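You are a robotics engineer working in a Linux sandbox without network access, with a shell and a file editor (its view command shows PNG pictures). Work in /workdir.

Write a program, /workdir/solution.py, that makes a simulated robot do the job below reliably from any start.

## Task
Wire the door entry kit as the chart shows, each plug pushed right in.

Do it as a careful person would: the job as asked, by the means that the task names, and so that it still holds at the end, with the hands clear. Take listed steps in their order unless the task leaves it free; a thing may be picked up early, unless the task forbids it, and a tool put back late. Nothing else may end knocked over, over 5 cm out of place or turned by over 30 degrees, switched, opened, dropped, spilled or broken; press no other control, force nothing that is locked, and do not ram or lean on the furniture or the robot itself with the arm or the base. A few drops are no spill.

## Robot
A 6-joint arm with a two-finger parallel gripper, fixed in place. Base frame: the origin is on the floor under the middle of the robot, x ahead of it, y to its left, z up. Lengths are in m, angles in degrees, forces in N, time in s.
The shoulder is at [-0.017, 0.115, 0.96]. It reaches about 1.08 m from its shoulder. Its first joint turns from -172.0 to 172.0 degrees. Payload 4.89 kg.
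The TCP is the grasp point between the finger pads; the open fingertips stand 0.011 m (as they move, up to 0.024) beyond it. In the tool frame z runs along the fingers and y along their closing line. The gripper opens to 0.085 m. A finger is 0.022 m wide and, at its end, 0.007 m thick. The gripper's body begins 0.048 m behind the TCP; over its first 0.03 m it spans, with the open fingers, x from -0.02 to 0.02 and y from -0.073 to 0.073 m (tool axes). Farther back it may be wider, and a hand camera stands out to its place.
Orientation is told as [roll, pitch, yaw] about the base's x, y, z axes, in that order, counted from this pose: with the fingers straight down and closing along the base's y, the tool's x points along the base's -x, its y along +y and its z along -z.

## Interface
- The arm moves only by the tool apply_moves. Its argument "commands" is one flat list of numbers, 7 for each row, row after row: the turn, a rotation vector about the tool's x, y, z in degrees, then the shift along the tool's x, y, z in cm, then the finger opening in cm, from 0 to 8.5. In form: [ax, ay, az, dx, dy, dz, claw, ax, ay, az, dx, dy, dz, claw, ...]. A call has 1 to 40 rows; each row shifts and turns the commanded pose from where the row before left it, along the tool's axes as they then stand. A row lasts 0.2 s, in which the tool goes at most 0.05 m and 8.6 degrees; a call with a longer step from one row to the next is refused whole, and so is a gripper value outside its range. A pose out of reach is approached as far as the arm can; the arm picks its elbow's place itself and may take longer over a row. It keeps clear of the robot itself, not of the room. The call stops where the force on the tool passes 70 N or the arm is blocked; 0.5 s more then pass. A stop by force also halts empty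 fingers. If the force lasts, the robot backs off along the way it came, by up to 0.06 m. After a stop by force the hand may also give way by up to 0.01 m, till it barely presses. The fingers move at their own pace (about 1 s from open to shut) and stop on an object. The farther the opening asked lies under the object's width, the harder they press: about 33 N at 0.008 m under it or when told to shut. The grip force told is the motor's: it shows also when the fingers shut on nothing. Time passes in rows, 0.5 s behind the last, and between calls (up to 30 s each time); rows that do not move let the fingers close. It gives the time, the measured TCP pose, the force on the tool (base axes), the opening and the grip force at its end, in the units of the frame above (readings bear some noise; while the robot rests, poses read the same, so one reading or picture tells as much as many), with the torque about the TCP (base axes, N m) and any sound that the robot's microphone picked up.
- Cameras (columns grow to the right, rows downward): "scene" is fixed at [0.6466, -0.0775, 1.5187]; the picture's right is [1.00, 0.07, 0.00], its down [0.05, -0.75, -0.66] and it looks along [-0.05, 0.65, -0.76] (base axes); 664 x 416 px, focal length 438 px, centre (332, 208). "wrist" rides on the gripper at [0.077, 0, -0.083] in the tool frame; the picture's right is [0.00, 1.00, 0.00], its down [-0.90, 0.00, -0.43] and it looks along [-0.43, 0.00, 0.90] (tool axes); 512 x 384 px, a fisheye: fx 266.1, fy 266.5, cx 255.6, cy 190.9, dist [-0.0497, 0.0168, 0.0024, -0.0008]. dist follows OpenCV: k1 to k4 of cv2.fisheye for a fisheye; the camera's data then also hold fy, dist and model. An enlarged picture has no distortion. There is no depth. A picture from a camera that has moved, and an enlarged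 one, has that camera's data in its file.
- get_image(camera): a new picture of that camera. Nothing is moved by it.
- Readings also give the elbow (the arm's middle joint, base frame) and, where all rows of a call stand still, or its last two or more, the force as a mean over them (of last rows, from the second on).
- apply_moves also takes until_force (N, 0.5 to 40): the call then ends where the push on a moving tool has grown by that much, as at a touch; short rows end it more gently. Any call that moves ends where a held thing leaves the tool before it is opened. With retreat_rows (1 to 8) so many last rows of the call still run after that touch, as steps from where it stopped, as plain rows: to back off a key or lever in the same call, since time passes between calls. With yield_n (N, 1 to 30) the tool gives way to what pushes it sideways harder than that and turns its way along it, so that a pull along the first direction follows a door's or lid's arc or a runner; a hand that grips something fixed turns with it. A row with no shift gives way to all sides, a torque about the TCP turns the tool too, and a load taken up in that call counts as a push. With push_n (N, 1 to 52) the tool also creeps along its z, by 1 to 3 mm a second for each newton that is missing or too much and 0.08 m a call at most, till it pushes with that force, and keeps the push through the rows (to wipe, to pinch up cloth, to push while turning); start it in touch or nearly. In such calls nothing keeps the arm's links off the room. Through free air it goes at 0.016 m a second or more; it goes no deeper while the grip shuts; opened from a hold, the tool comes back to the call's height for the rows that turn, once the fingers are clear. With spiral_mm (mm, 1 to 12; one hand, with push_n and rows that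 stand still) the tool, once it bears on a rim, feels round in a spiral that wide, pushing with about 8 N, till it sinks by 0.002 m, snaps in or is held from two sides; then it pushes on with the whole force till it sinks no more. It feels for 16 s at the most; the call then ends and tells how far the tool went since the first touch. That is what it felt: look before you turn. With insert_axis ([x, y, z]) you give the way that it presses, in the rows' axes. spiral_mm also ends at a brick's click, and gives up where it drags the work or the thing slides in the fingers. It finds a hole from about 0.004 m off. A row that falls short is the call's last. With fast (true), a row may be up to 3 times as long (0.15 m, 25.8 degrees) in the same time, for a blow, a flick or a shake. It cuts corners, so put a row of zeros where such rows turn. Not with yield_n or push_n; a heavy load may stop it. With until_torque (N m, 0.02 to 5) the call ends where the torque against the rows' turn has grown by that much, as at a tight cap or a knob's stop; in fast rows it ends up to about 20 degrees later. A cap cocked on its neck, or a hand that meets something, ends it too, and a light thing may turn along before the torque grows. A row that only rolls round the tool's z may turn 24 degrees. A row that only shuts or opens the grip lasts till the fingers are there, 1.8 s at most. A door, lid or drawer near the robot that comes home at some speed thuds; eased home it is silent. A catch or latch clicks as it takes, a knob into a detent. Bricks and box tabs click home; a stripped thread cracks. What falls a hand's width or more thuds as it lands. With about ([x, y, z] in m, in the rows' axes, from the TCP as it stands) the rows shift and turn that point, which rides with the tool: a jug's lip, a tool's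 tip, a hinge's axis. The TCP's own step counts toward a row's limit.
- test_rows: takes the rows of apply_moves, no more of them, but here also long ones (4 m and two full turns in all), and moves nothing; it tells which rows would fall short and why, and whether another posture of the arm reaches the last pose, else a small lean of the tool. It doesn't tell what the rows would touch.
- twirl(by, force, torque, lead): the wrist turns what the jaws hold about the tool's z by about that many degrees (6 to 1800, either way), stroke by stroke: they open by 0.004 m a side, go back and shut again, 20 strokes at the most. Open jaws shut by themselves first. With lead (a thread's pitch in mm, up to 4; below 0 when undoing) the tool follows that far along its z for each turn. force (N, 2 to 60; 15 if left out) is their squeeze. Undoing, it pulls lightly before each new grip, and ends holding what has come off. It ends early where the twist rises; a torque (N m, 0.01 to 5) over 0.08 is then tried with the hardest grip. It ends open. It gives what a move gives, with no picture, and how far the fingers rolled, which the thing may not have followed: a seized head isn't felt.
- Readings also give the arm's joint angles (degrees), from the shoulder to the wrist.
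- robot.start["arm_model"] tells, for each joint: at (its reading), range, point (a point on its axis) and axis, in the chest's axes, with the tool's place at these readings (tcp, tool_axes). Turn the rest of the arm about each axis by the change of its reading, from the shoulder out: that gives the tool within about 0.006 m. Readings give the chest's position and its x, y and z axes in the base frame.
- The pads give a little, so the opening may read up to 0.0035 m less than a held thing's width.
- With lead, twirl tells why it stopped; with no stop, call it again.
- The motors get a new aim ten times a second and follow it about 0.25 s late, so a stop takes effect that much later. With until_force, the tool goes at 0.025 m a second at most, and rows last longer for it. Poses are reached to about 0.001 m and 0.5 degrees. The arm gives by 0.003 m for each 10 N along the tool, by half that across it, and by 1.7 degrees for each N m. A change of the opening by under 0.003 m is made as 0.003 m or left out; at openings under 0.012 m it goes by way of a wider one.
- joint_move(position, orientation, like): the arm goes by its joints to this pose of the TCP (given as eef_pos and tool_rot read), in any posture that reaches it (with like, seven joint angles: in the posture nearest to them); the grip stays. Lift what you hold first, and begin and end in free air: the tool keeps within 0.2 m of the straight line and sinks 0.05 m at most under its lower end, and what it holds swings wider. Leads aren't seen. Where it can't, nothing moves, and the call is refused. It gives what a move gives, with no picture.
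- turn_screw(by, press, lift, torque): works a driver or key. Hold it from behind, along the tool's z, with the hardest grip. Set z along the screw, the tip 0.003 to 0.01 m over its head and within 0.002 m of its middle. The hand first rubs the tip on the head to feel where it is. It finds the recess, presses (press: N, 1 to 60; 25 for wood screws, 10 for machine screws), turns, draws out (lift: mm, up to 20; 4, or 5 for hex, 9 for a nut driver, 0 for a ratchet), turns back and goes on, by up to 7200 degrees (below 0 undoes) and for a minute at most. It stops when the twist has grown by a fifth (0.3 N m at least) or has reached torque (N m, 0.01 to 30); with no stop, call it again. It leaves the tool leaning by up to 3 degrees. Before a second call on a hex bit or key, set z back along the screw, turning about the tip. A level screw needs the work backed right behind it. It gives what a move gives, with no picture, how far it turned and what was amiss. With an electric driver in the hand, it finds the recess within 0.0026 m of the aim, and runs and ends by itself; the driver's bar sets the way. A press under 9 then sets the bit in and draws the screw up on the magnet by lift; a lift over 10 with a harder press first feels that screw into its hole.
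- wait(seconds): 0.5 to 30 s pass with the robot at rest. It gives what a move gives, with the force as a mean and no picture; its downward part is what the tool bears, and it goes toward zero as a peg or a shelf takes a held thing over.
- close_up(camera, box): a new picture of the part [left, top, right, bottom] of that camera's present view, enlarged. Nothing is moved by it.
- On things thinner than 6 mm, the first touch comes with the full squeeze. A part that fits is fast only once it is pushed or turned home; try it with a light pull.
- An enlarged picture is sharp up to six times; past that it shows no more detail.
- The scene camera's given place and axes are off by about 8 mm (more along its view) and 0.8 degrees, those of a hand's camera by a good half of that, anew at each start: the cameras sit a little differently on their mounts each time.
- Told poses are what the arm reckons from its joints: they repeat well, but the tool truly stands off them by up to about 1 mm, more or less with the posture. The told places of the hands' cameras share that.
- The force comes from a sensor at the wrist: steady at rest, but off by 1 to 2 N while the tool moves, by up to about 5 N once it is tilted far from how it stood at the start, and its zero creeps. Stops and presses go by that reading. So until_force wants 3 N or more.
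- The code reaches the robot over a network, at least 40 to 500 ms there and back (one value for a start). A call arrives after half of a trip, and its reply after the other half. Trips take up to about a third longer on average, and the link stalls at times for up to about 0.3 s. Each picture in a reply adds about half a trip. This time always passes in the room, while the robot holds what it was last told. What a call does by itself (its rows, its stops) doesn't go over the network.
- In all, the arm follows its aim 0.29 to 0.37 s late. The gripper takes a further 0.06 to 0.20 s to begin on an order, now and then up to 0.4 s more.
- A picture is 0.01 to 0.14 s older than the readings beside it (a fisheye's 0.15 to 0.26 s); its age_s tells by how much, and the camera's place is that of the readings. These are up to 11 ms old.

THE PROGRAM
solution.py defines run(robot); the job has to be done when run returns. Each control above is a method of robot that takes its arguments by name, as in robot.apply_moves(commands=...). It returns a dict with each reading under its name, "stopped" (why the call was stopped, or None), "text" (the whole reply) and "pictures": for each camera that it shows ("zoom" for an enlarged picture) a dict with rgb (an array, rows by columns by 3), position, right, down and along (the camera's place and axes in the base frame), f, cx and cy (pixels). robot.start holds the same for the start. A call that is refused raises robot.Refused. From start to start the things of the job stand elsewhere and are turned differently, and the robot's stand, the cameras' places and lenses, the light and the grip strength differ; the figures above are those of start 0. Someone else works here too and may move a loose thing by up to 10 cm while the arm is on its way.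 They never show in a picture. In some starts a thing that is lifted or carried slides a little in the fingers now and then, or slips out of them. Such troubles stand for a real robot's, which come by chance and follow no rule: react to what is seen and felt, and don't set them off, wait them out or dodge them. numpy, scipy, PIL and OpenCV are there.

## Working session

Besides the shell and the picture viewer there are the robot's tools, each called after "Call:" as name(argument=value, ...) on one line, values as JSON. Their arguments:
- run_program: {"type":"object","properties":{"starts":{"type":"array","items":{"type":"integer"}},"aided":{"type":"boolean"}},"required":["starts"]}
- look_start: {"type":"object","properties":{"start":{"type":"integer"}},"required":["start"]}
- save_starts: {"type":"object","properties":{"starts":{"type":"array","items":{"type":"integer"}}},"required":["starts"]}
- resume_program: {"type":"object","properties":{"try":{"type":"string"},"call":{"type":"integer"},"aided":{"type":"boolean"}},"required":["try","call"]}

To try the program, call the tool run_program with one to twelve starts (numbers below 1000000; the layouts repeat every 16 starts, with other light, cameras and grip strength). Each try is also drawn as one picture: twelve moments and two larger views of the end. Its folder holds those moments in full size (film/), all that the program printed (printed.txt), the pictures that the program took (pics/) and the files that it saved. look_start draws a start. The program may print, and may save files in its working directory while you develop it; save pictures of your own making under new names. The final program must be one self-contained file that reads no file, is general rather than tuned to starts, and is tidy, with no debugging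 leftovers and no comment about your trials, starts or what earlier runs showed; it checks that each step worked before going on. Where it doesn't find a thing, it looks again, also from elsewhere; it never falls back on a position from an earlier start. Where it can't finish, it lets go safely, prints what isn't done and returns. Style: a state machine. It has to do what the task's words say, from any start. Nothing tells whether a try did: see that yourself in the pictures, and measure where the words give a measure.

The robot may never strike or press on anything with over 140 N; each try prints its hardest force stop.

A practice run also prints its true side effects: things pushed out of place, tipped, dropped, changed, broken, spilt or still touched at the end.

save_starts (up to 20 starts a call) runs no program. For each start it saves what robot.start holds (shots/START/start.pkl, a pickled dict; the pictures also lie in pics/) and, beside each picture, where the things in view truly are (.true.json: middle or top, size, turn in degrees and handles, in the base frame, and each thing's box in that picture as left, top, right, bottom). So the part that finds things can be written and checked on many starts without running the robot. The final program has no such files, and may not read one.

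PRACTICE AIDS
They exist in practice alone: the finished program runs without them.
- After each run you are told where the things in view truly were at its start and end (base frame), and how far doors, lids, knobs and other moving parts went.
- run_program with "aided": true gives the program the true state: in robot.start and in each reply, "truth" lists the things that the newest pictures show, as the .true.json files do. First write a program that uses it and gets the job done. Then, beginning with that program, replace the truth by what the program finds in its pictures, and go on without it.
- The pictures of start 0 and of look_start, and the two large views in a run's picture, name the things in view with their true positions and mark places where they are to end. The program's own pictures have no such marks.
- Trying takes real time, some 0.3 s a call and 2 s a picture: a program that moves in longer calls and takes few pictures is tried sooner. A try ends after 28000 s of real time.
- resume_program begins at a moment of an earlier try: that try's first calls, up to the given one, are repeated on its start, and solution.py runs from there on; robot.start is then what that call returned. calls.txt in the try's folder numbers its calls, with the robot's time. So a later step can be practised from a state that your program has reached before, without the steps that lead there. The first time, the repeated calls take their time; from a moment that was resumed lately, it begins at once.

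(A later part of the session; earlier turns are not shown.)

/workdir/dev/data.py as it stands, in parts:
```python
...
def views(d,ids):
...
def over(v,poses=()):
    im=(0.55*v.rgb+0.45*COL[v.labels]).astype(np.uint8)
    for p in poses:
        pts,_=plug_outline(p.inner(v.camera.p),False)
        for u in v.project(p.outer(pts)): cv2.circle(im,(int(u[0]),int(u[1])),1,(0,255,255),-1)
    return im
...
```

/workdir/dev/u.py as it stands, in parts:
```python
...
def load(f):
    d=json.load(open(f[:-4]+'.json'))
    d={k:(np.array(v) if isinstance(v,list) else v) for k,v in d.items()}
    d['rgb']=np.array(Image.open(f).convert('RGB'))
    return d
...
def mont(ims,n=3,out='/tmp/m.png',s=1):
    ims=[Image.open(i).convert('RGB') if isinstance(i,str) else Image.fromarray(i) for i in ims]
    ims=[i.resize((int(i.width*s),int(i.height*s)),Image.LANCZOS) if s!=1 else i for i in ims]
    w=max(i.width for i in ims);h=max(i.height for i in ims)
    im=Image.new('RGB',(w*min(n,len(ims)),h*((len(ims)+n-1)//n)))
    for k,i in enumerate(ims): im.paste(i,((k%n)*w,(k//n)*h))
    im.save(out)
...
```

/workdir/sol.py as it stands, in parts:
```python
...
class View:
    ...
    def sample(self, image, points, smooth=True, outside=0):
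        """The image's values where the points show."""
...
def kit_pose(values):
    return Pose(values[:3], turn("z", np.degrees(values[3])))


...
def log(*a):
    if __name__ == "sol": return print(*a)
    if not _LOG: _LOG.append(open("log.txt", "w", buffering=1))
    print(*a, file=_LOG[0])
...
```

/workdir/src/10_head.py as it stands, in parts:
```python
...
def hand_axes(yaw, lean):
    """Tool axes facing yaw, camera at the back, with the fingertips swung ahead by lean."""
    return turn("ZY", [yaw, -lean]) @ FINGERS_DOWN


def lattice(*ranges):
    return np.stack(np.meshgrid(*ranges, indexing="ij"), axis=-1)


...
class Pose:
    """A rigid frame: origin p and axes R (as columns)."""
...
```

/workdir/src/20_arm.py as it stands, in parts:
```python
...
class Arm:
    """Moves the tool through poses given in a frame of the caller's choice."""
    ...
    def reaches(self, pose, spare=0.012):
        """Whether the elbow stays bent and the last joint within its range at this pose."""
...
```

```bash
cd /workdir && python3 dev/sum.py '013_start[3569]' 013_start11 | sed -E 's/ MISS@[0-9\/]+//g; s/ feel-?[01]\.[0-9]//g; s/ put_down@[0-9\/]+ back_off@[0-9\/]+/ PD/g' | cut -c1-2200
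```

```text
== 013_start3 finish call 1337 pic 378 t 2358 real 2950 | Not done: green lead to KEYPAD | Fmax 38.4 grip ['32.7']
    w:SOU PD, b:REA PD, b:REA, b:3 slid[1.2, 4.0]T[0.5, 0.7, 1.0] 90@205/60 feel-2.9 PD, b:3 PD, b:3, w:SOU, w:6 PD, w:6 PD, w:6, g:4 PD, r:POW, r:1, g:4 winf tug@703/193 PD, g:4 width0.0191 NOSNAP@757/204 slid[-11.3, -14.8]T[0.7, -7.9, -2.0] 101@757/204 slid[-10.6, -8.8]T[0.1, -7.7, -2.6] 100@766/205 PD, g:4 slid[-3.9, -2.4]T[0.5, -2.3, -0.2] 90@795/215 put_down@830/221 <S 17: F>@830/221 back_off@832/221, g:4 tug@850/229 PD, g:4, g:KEY winf tug@910/248 <S 17: F>@910/248 <S 2: F b>@910/248 put_down@915/248 <S 5: F b>@915/248 <S 11: F>@915/248 back_off@917/248, g:KEY winf tug@935/256 <S 2: F b>@935/256 put_down@939/256 <S 2: F b>@939/256 back_off@941/256, g:KEY winf tug@959/264 <S 2: F b>@959/264 put_down@964/264 <S 2: F b>@964/264 back_off@966/264, g:KEY winf tug@984/272 <S 17: F>@984/272 <S 2: F b>@984/272 put_down@989/272 <S 5: F b>@989/272 <S 12: F>@989/272 back_off@991/272, g:KEY winf tug@1009/280 <S 2: F b>@1009/280 put_down@1013/280 <S 1: F b>@1013/280 back_off@1015/280, g:KEY winf tug@1033/288 <S 2: F b>@1033/288 put_down@1038/288 <S 1: F b>@1038/288 back_off@1040/288, o:5, o:STR, y:2 PD, y:EXI, y:2 put_down@1265/351 <S 17: F>@1265/351 back_off@1267/351, y:2
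== 013_start5 finish call 1781 pic 507 t 3278 real 3721 | Not done: white lead to port 6 | Fmax 21.9 grip ['33.2']
    r:POW PD, r:1, r:POW <S 6: F b>@132/44 back_off@136/44, r:POW, w:SOU, w:6 PD, w:6 PD, w:6 PD, w:6 tug@385/116 <S 16: F>@385/116 back_off@387/116, w:6 PD, w:6 PD, w:6 tug@521/154 <S 16: F>@521/154 back_off@524/154, w:6 PD, w:6 PD, w:6 PD, w:6 tug@718/207 <S 16: F>@718/207 back_off@720/207, b:REA PD, b:REA PD, b:REA PD, b:REA PD, b:REA PD, b:REA tug@1033/290 PD, b:REA PD, b:3, b:REA tug@1168/326 PD, b:REA, g:4 PD, g:4, g:KEY slid[1.4, 0.1]T[0.0, 1.8, -0.7] 86@1333/373 slid[1.3, -0.0]T[0.3, 1.3, -1.4] 86@1346/375 PD, g:KEY slid[1.4, -0.3]T[-0.7, 1.4, -1.3] 87@1384/387 slid[0.7, -1.1]T[-0.2, 0.4, -1.1] 87@1388/388 slid[0.5, -1.4]T[-0.2, 1.0, -1.8] 87@1400/389 slid[1.0, -0.8]T[-0.4, 1.5, -1.5] 87@1408/390 slid[0.7, -1.3]T[-0.5, 0.9, -1.8] 87@1412/391 slid[1.4, -0.9]T[0.1, 1.2, -1.2] 85@1416/392 PD, g:KEY, o:5, o:STR PD, o:STR <S 8: the held thing left the t>@1589/441 put_down@1590/441 LOST@1590/441 back_off@1590/441, o:STR, y:2 back_off@1650/461, y:2 w9.9 <S 18: F>@1668/469 back_off@1671/469, y:2, y:EXI
== 013_start6 finish call 1477 pic 441 t 2320 real 3526 | Not done: blue lead to port 3 | Fmax 35.5 grip ['31.2']
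    o:5, o:STR, y:2, y:EXI, w:SOU PD, r:POW, r:1 PD, r:1 PD, r:1 PD, r:1 PD, r:1, b:REA slid[-14.3, -13.8]T[0.3, -12.9, 1.4] 91@587/162 PD, w:SOU PD, w:SOU, w:6 <S 15: F>@715/199 back_off@719/199, w:6 slid[-3.2, -1.0]@745/208 PD, w:6 slid[0.2, -1.3]@800/221 slid[0.6, -1.1]@804/222 put_down@810/224 <S 17: F>@810/224 back_off@812/224, w:6 slid[1.5, -1.4]@839/233 slid[1.9, 0.5]@847/234 slid[0.7, -0.8]@863/237 put_down@869/239 <S 17: F>@869/239 back_off@871/239, w:6 tug@889/247 put_down@893/247 <S 6: F b>@893/247 back_off@895/247, w:6 width0.0192, b:REA <S 20: F>@956/267 <S 7: F b>@958/267 put_down@960/267 <S 17: F>@960/267 back_off@962/267, b:REA width0.0189 NOSNAP@991/277 slid[-14.4, -18.3]T[-0.1, -15.2, 2.5] 80@991/277 slid[-14.4, -15.6]T[-0.1, -14.9, 2.2] 81@1000/278 PD, b:REA width0.0192, b:3 width0.0189 <S 16: F>@1067/299 <S 2: F b>@1069/299 put_down@1071/299 <S 5: F b>@1071/299 <S 19: F>@1071/299 back_off@1073/299, b:3 back_off@1095/308, b:3 <S 5: F b>@1120/317 <S 2: F b>@1122/317 put_down@1124/317 <S 7: F b>@1124/317 back_off@1126/317, b:3 width0.0189 <S 4: F b>@1150/326 put_down@1151/326 <S 5: F b>@1151/326 <S 8: F b>@1151/326 back_off@1153/326 <HEARD thud>@1154/326 <S 5: the>@1154/326, b:3 w8.7 back_off@1176/335, b:3 w8.2 back_off@1198/344, b:3 back_off@1220/353, b:3 back_off@1242/362, g:4 put_down@1298/377 <S 7: F b>@1298/377 <S 16: F>@1298/377 back_off@1300/377, g:4 w10.8 back_off@1322/386, g:4 w11.1 width0.0028 back_off@1345/395, g:4 w10.7 tug@1363/403 PD, g:4, g:KEY
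== 013_start9 finish call 1604 pic 432 t 3265 real 3482 | All six leads are wired. | Fmax 17.0 grip ['31.1']
    o:STR PD, o:5, o:STR PD, o:STR PD, o:STR, w:SOU PD, r:POW PD, r:POW PD, r:POW PD, r:POW PD, r:POW, r:1 PD, r:1 PD, r:1, b:REA PD, b:REA PD, b:REA, b:3 PD, b:3 PD, b:3, g:4 PD, g:4 PD, g:4 PD, g:4, g:KEY, y:2, y:EXI, w:SOU PD, w:SOU, w:6
== 013_start11 finish call 1750 pic 499 t 2894 real 3404 | Not done: blue lead to port 3, white lead to port 6 | Fmax 21.7 grip ['38.1']
    w:SOU PD, r:POW, r:1 put_down@180/51 <S 17: F>@180/51 back_off@182/51, r:1, b:REA w8.4 PD, b:REA PD, b:REA, b:3 PD, b:3 PD, b:3 PD, b:3 PD, b:3 put_down@681/178 <S 17: F>@681/178 back_off@683/178, b:3 PD, b:3 PD, b:3 slid[0.0, -1.3]T[-0.5, 1.2, -3.0] 87@843/219 slid[0.5, -1.0]T[-0.4, 1.1, -2.7] 87@863/222 PD, b:3 PD, g:4 PD, g:4 slid[0.7, 3.7]T[0.3, 0.6, -1.2] 89@1010/262 feel-2.6 PD, g:4, g:KEY, y:2, y:EXI PD, y:EXI <S 8: F b>@1242/322 back_off@1246/322, y:EXI PD, y:EXI, o:5, o:STR, w:SOU w20.2 tug@1440/378 <S 11: F>@1440/378 put_down@1445/378 <S 5: F b>@1445/378 back_off@1447/378, w:SOU width0.0073 back_off@1472/387, w:SOU PD, w:SOU, w:6 phantom@1588/418 search@1604/426, w:6 phantom@1630/439 search@1646/447, w:6 phantom@1672/460, w:6 phantom@1688/468 search@1704/476
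```

```bash
cd /workdir && cat > dev/at.sh <<'E'
#!/bin/bash
# at.sh run from to
awk -v a=$2 -v b=$3 '/^[a-z_]+ call/{c=$3} c>=a&&c<=b' runs/$1/log.txt | sed -E 's/ t [0-9]+ real [0-9]+//; s/the force on the tool changed by as much as?/F/' | cut -c1-${4:-150}
E
chmod +x dev/at.sh; dev/at.sh 013_start6 570 588; echo; dev/at.sh 013_start5 1575 1601; python3 -c "
from dev.u import *
mont([pic('runs/013_start6',i) for i in (161,162,163)]+[pic('runs/013_start5',i) for i in (440,441,444)],3,s=0.7)"
```

```text
choose call 572 pic 158
order ('blue', 'white', 'green') {('blue', 'white'): 2.0} {'green': {'red'}, 'white': {'blue'}}
CHOOSE blue READER [19.2 -88.3 9.4 | 99.8 2.8 -1.5 s0.74]
inspect call 572 pic 158
  inspect [26.9 -65.8 7.2 | 124.2 0.5 -1.5 s0.90] [18.5 -87.4 8.7 | 101.0 1.9 -1.8 s0.83] T[-0.5, 1.7, -0.2] 86
  way 7.8 [38.   0.   2.  19.   1.5] lean 0.0
grasp call 578 pic 161
  between [35.1 -73.1 7.4 | 125.7 0.5 -2.7] 0.67
  grip 0.0139 30.6 -3
lift call 585 pic 162
carry call 586 pic 162
align call 587 pic 162
  hold [-226.2 -35.3 32.8 | 90.2 0.1 -0.4] [-14.3 -13.8] T[0.3, -12.9, 1.4] 91

choose call 1577 pic 437
CHOOSE orange STRIKE [228.7 -79.0 6.4 | 62.4 1.8 3.4 s0.94]
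inspect call 1577 pic 437
  inspect [228.8 -78.6 6.9 | 62.4 2.1 -1.2 s0.99] T[0.3, -0.0, 1.5] 88
  way 0.0 [-2.   0.  -2.  23.   1.2] lean 0.0
grasp call 1583 pic 440
  between [228.9 -78.2 6.9 | 62.6 2.1 -0.2] 1.0
  grip 0.0139 32.6 0
lift call 1589 pic 441
STOP row 8: the held thing left the tool; the commande of 10 [  0.7   0.  -19.1] [-0.3 -0.6 -0.1]
put_down call 1590 pic 441
  LOST
back_off call 1590 pic 441
survey call 1591 pic 441
   yellow [245.1 -137.6 4.6 | 103.2 1.0 6.6 s0.85] [168.7 -141.8 5.8 | 93.9 -6.1 -0.1 s0.73]
   orange [223.1 -81.2 6.4 | 61.6 1.5 -2.4 s0.92]
```

View /tmp/m.png

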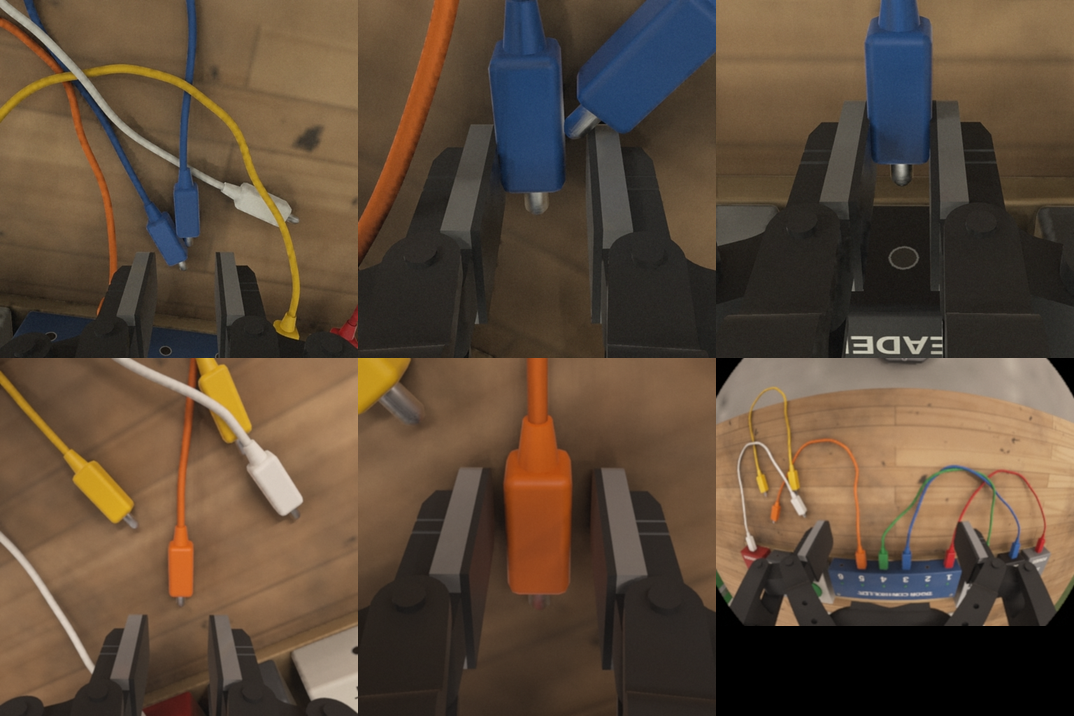

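```bash
cd /workdir && dev/at.sh 013_start1 737 751; echo; dev/at.sh 013_start3 904 917;  dev/at.sh 013_start11 1586 1646; python3 -c "
from dev.u import *
mont([pic('runs/013_start1',i) for i in (216,240)]+[pic('runs/013_start3',i) for i in (248,288)]+[pic('runs/013_start11',i) for i in (421,442)],3,s=0.7)"
```

```text
choose call 737 pic 213
order ('white', 'green') {} {'white': {'orange', 'yellow'}}
CHOOSE white SOUNDER [228.9 -31.7 8.8 | 86.7 1.8 -4.0 s0.61]
inspect call 737 pic 213
  inspect [229.3 -33.4 8.2 | 86.1 0.6 -0.2 s0.77] 
  way inf [-66.    0.   -7.   19.    2.5] lean 0.0
  tugcost 91.6
tug call 743 pic 216
  TUG [224.9 -75.8 0.0 | 74.1 0.0 0.0] 0.0006 0.0029
STOP row 2: F of 13 [ 10.4  38.3 -87.5] [-0.9  2.9  0.3]
put_down call 748 pic 216
  PUTDOWN [ 0.26  -0.082  0.012]
STOP row 1: F of 9 [-35.5  44.7 -76.8] [-1.1  4.  -0.6]
back_off call 750 pic 216
survey call 751 pic 216
   green [-367.1 -136.8 8.2 | 115.1 -3.1 7.9 s0.80] [-284.7 -99.2 9.1 | 117.7 -4.1 2.5 s0.41]
   white [235.0 -36.0 8.7 | 76.1 -2.7 3.1 s0.74] [-51.0 -96.9 9.0 | 158.1 1.2 1.6 s0.68]

choose call 904 pic 245
CHOOSE green KEYPAD [-246.3 -34.2 8.2 | 117.8 -2.4 6.0 s0.84]
inspect call 904 pic 245
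  inspect [-246.9 -33.2 7.4 | 117.8 -1.5 -4.9 s0.92] T[0.3, 1.4, -0.1] 90
  way inf [-66.    0.   -7.   19.    1.7] lean 1.5
  tugcost 116.7
tug call 910 pic 248
STOP row 17: the force on the tool changed by as much  of 17 [-0.6  0.4  3.7] [-0.4  0.4  1.2]
  TUG [-205.7 -100.1 0.0 | 126.9 0.0 0.0] 0.0006 0.0033
STOP row 2: F of 13 [-23.4  29.8 -80.9] [-4.   2.5  0.9]
put_down call 915 pic 248
  PUTDOWN [-0.18  -0.082  0.012]
STOP row 5: F of 11 [-24.4  18.2 -27.4] [-2.1  2.4 -2.1]
STOP row 11: the force on the tool changed by as much  of 11 [-1.2  0.9  4.5] [-2.   1.1 -0.7]
back_off call 917 pic 248
choose call 1588 pic 418
CHOOSE white port 6 [49.5 -197.8 8.2 | 178.7 0.9 -0.3 s0.95]
inspect call 1588 pic 418
  inspect 
survey call 1594 pic 421
   white
choose call 1604 pic 426
search call 1604 pic 426
   white [50.2 -198.7 7.1 | 179.4 0.2 1.6 s0.99] [58.3 -194.6 24.6 | 179.8 1.6 -0.9 s0.73] [63.5 -191.6 36.2 | -177.7 9.8 2.5 s0.53] [675.4 -10.9 13.0
choose call 1630 pic 439
CHOOSE white port 6 [50.2 -198.7 7.1 | 179.4 0.2 1.6 s0.99]
inspect call 1630 pic 439
  inspect 
survey call 1636 pic 442
   white
choose call 1646 pic 447
search call 1646 pic 447
   white [-152.6 -284.7 11.1 | -179.4 2.3 13.7 s0.65] [-261.6 -284.7 6.5 | -179.4 3.0 8.4 s0.64] [-150.0 -283.7 26.7 | 179.2 2.9 -12.1 s0.48] [419.1 -
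```

View /tmp/m.png

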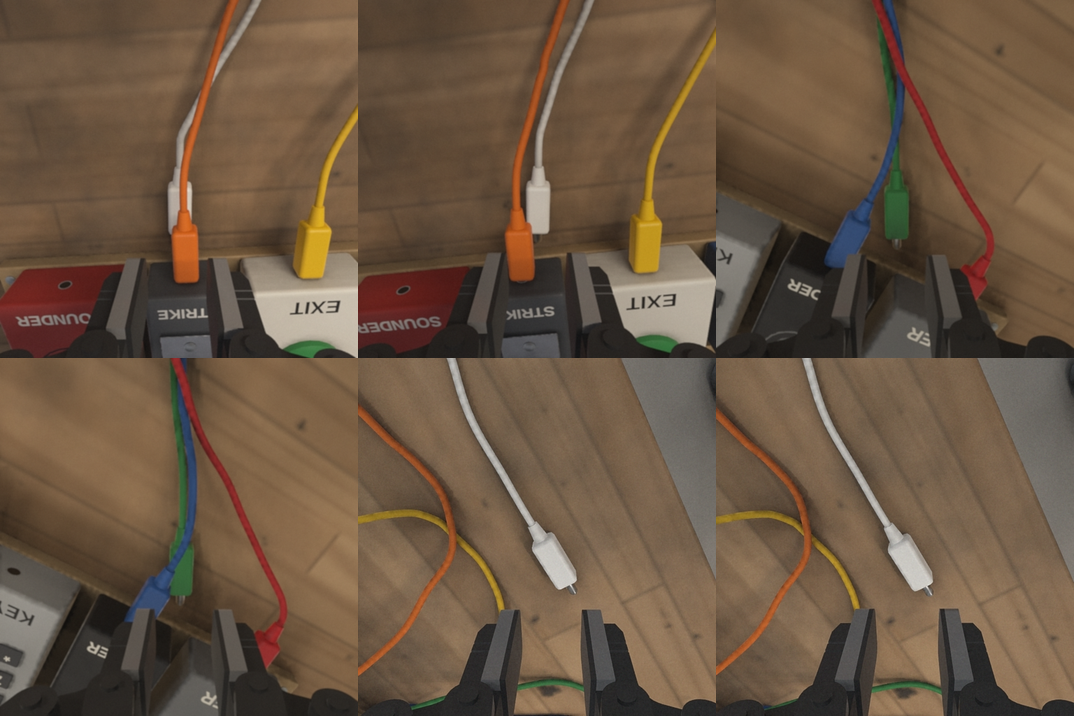

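```bash
cd /workdir && python3 -c "
from dev.data import *
V=views('runs/013_start11',[419,421,424,425])+views('runs/013_start11',[416,417])
mont([over(v) for v in V],3,s=0.7)"; ls runs/013_start11 runs/013_start11/film | head -30
```

```text
runs/013_start11:
calls.txt
check.pkl
film
film.png
log.txt
pics
printed.txt
solution.py
views.pkl

runs/013_start11/film:
00_0s.png
01_50s.png
02_149s.png
03_243s.png
04_380s.png
05_744s.png
06_919s.png
07_1262s.png
08_1555s.png
09_1914s.png
10_2618s.png
11_2897s.png
```

View /tmp/m.png

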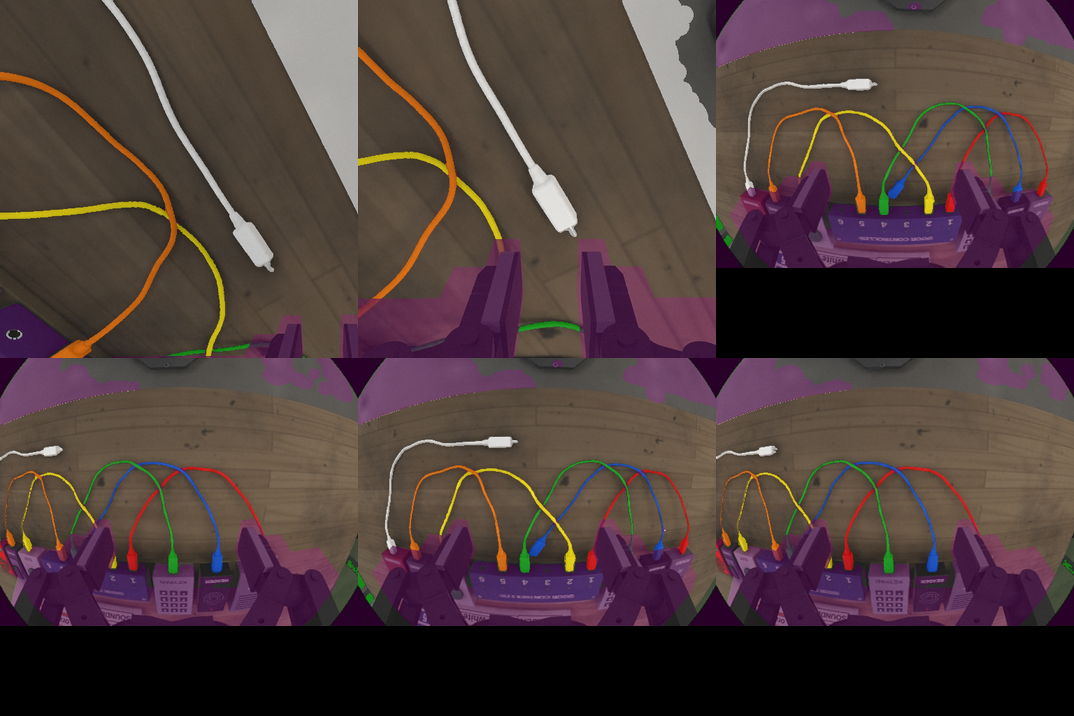

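```bash
cd /workdir && cat > /tmp/e3.py <<'E'
import sys,re; sys.path.insert(0,'/workdir')
from dev.data import *
for d in sorted(glob.glob('runs/013_*'))+['runs/010_start0','runs/010_start13']:
    p=[int(l.split()[4]) for l in open(d+'/log.txt') if l.startswith('survey')][0]
    out=[]
    for v in views(d,[p+1,p+3,p+5]):
        ys=np.arange(-0.36,-0.2,0.001);P=lattice(v.camera.p[0]+np.arange(-0.05,0.05,0.002),ys,[0.0])[:,:,0]
        c=v.sample((v.rgb/v.white).astype(np.float32),P);w=np.median((c[...,0]-c[...,2])/(c.sum(-1)+1e-3),0)
        out.append(ys[(w>0.08).argmax()].round(3))
    print(d,out)
st=pickle.load(open('shots/0/start.pkl','rb'))
class R: start=st
arm=Arm(R);arm.frame=kit_pose([0.6495,0.6501,0.7393,-0.7854]);print(arm.span)
for yaw in (20,90,160):
  for y in (-0.12,-0.18):
    print(yaw,y,[next((l for l in range(0,70,5) if arm.reaches(Pose([x,y,0.43],hand_axes(yaw,l)))),None) for x in np.arange(-0.4,0.41,0.1)])
E
python3 /tmp/e3.py
```

```text
runs/013_start1 [np.float64(-0.278), np.float64(-0.278), np.float64(-0.277)]
runs/013_start11 [np.float64(-0.277), np.float64(-0.277), np.float64(-0.277)]
runs/013_start2 [np.float64(-0.278), np.float64(-0.277), np.float64(-0.278)]
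runs/013_start3 [np.float64(-0.278), np.float64(-0.277), np.float64(-0.278)]
runs/013_start5 [np.float64(-0.278), np.float64(-0.276), np.float64(-0.277)]
runs/013_start6 [np.float64(-0.278), np.float64(-0.278), np.float64(-0.278)]
runs/013_start7 [np.float64(-0.278), np.float64(-0.277), np.float64(-0.278)]
runs/013_start9 [np.float64(-0.279), np.float64(-0.278), np.float64(-0.278)]
runs/010_start0 [np.float64(-0.278), np.float64(-0.278), np.float64(-0.277)]
runs/010_start13 [np.float64(-0.278), np.float64(-0.278), np.float64(-0.277)]
0.8169107135191791
20 -0.12 [None, None, 30, 0, 0, 0, 0, 10, 15]
20 -0.18 [None, 0, 0, 0, 0, 0, 0, 0, 5]
90 -0.12 [25, 15, 5, 0, 0, 0, 0, 5, 15]
90 -0.18 [15, 0, 0, 0, 0, 0, 0, 0, 5]
160 -0.12 [25, 15, 10, 0, 0, 0, 0, None, None]
160 -0.18 [15, 0, 0, 0, 0, 0, 0, 0, None]
```

```bash
cd /workdir && dev/at.sh 013_start6 973 1000 | grep -v "call"; echo; dev/at.sh 013_start3 720 760 | grep -v "call" | cut -c1-120; python3 -c "
from dev.u import *
mont([pic('runs/013_start6',i) for i in (275,276,277,278,297,326,335,344)],4,s=0.55)"
```

```text
order ('blue', 'green') {} {'blue': {'yellow'}, 'green': {'red'}}
CHOOSE blue READER [-207.4 -88.5 8.3 | 108.3 6.1 15.0 s0.84]
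  inspect [-207.3 -88.1 9.2 | 106.3 1.1 -21.0 s0.95] T[-0.1, 0.6, 1.9] 90
  way 0.0 [-2.   0.  -2.  23.   3.5] lean 0.0
  between [-207.3 -87.9 9.2 | 106.4 1.0 -24.4] 1.0
  grip 0.0189 30.9 -24
  hold [-226.1 -35.2 33.9 | 90.0 0.4 -27.6] [-0.4  0.9] T[-0.5, 0.4, 1.3] 90
  socket [-0.3 -0.   0.7]
  touch [ 0.1 -7.5 -0.5] [-0.5 -0.9  0.1] None
  press -0.002 [ 0.  -7.1 -0. ] [  1.8 -16.3   1.7] None
  press 0.001 [ 0.1 -7.   0.3] [  4.2 -27.3   4.6] None
  press 0.004 [ 0.1 -6.4  0.3] [  4.3 -35.2   5.8] None
  press 0.007 [-0.1 -2.7 -0.6] [  4.2 -32.5   4.3] None
  press 0.01 [-0.4  1.  -1.3] [  4.1 -31.3   2.7] None
  press 0.013 [-0.3  1.7 -1.2] [  3.6 -35.5   2.8] None
  press 0.016 [-0.5  7.4 -1.7] [  1.1 -26.6   0.8] None
  press 0.0082 [-0.1  7.2  0.2] [-0.4 -3.5 -0.3] None
  NOSNAP
  hold [-226.4 -8.3 34.7 | 90.1 -0.0 -27.7] [-14.4 -18.3] T[-0.1, -15.2, 2.5] 80
  hold [-226.5 -35.5 34.0 | 90.0 -0.1 -27.7] [-14.4 -15.6] T[-0.1, -14.9, 2.2] 81

order ('green', 'orange', 'yellow') {} {'green': {'red', 'blue'}, 'orange': {'white'}}
CHOOSE green port 4 [8.6 -79.7 12.5 | 78.1 14.3 -33.4 s0.83]
  inspect [7.9 -79.9 13.3 | 78.5 11.7 -30.3 s1.00] T[0.6, -0.7, 1.6] 77
  way 0.0 [-2.   0.  -2.  23.   7.6] lean 0.0
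  between [7.6 -79.5 13.0 | 79.0 11.9 -31.2] 0.94
  grip 0.0191 32.6 -31
  hold [17.9 -36.4 34.0 | 90.0 0.1 -29.9] [-0.   0.4] T[0.5, -0.9, 1.1] 89
  socket [-0.3  0.   0.6]
  touch [ 0.3 -8.5  0.3] [ 0.8 -0.1 -0.2] None
  MISS
  hold [17.8 -36.0 33.4 | 90.0 0.5 -29.6] [-0.1  0.5] T[0.6, -1.3, 0.7] 88
  socket [-0.3  0.   0.7]
  touch [ 7.8 -9.   0.4] [ 0.9 -0.9 -0.2] None
  FEEL -1.5 [-1.5 0.0 17.1 | 180.0 -12.3 150.3]
  touch [ 0.4 -7.2 -0.5] [ 0.6  0.4 -1. ] None
  press -0.002 [ 0.1 -6.3 -0.4] [  2.7 -12.4   0.4] None
  press 0.001 [ 0.1 -6.1 -0.2] [  1.9 -20.3   2. ] None
  press 0.004 [ 0.  -5.3  0. ] [  1.3 -28.5   4.2] None
  press 0.007 [ 0.1 -4.3  0.4] [  1.3 -35.4   4.8] None
  press 0.01 [ 0.  -1.9 -0.2] [  2.2 -37.6   4.4] None
  press 0.013 [ 0.1  0.5 -0.4] [  2.2 -38.    2.7] None
  press 0.016 [ 0.1  3.6 -0.9] [  1.6 -38.4   2.2] None
  press 0.0044 [ 0.1  3.2 -1.4] [ 1.6 -3.3 -3.2] None
  NOSNAP
  hold [17.8 -12.4 33.1 | 89.6 0.4 -29.5] [-11.3 -14.8] T[0.7, -7.9, -2.0] 101
```

View /tmp/m.png

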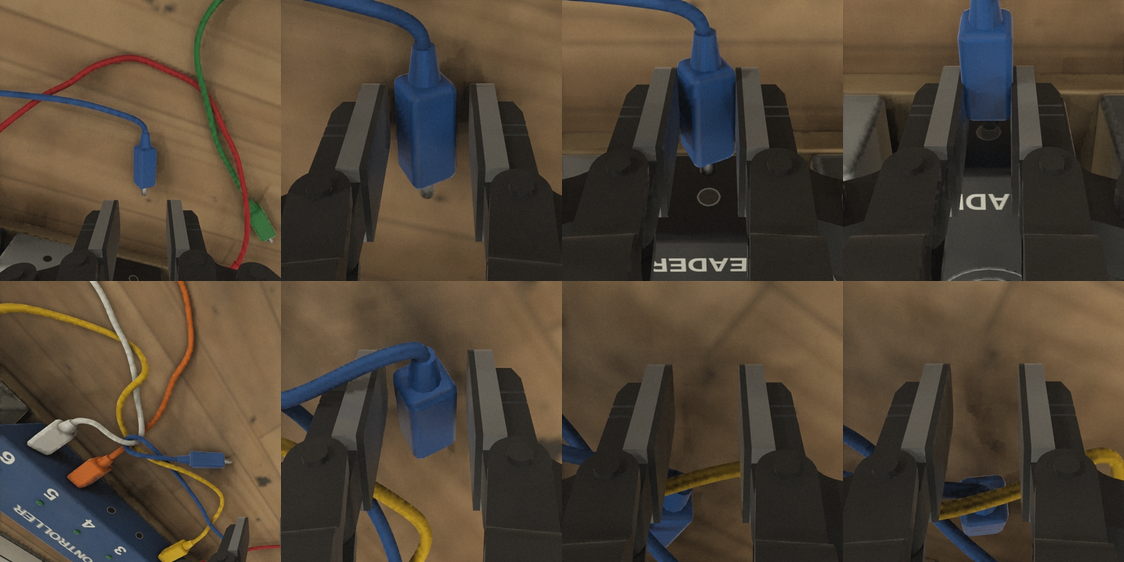

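```bash
cd /workdir && cat runs/01[03]_*/log.txt | grep "^  grip" | awk '{r=$4<0?-$4:$4; if(r>9) print r,$2}' | sort -n | tr '\n' ';'; echo; dev/at.sh 013_start6 912 935 | grep "press\|grip\|gap"; dev/at.sh 013_start6 1020 1045 | grep "press\|grip\|gap"; python3 - <<'E'
import re,glob,numpy as np
for d in sorted(glob.glob('/workdir/runs/013_*')):
    L=open(d+'/log.txt').read().splitlines();A=[];G=[]
    for l in L:
        if l.startswith('  press') and 'snap' in l: A.append([float(x) for b in re.findall(r'\[([^\]]*)\]',l) for x in b.split()])
        if l.startswith('  gap'): G.append(float(re.findall(r'\[([^\]]*)\]',l)[0].split()[1]))
    A=np.array(A);print(d[-8:],len(A),A.mean(0).round(1),A.std(0).round(1),'gap',np.percentile(G,[0,10,50,100]).round(1))
E
```

```text
10 0.0141;11 0.0139;11 0.014;15 0.0139;15 0.014;15 0.0141;15 0.0189;18 0.0028;18 0.0141;21 0.0139;21 0.0141;24 0.0189;25 0.0149;25 0.0192;26 0.0189;30 0.0192;31 0.0191;
  grip 0.0192 31.1 -30
  press -0.002 [-0.1 -5.9  0.6] [-1.7 -9.7  2.4] None
  press 0.001 [-0.1 -4.5  0.5] [ -0.2 -14.1   2.5] None
  press 0.004 [ 0.  -1.3  0.4] [ -1.1 -13.    2.8] snap
  press -0.0005 [ 0.  -1.5  0.2] [-0.6  0.2 -0.8] None
  gap port 6 [89.4 -15.7 34.2 | 90.3 -0.2 29.7] 1.0 
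  grip 0.0192 30.6 -25
  press -0.002 [ 0.  -4.   0.9] [ 1.7 -9.7  4.1] None
  press 0.001 [ 0.  -2.7  0.8] [  2.2 -15.2   4.2] None
  press 0.004 [ 0.  -1.7  0.7] [  2.1 -19.3   6.9] None
  press 0.007 [-0.2  2.   1. ] [  2.4 -16.9   5. ] snap
  press 0.0028 [-0.   1.9  0.8] [ 0.2 -5.1  2.5] None
  gap READER [-225.9 -14.3 33.8 | 90.7 -0.0 -0.2] 0.99 T[-0.7, -0.8, 1.4] 90
3_start1 10 [  0.2  -0.1  -0.1   1.1 -12.7   2.1] [0.2 0.8 0.7 1.8 5.1 3. ] gap [-17.5 -16.  -14.8 -13.8]
_start11 10 [  0.2   0.6  -0.1   0.5 -16.5   1.4] [0.3 0.6 0.6 1.7 3.9 3. ] gap [-16.  -15.7 -15.2 -14.3]
3_start2 12 [  0.1  -0.3  -0.    1.2 -13.6   1.8] [0.2 0.9 0.7 1.4 2.8 2.3] gap [-16.3 -16.1 -15.6 -14.4]
3_start3 11 [  0.4  -0.4   0.1   2.1 -15.5   2.2] [0.2 0.7 0.5 1.1 2.1 2.2] gap [-16.3 -16.2 -15.2 -14.1]
3_start5 11 [  0.6  -0.3  -0.    2.8 -13.2   1.5] [0.2 0.9 0.5 1.3 2.9 1.9] gap [-16.9 -16.7 -15.  -14.5]
3_start6 11 [  0.1  -0.2  -0.3   1.  -14.9   0.9] [0.2 1.3 0.7 1.4 3.1 2.2] gap [-17.  -16.6 -15.4 -14.3]
3_start7 12 [  0.6  -0.4   0.1   3.3 -15.2   1.5] [0.2 1.1 0.6 1.6 4.5 2.1] gap [-16.7 -16.4 -15.7 -13.9]
3_start9 12 [  0.9  -0.2   0.2   4.5 -13.4   2.9] [0.2 0.5 0.5 1.6 1.7 2.3] gap [-15.8 -15.5 -15.  -14.1]
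```

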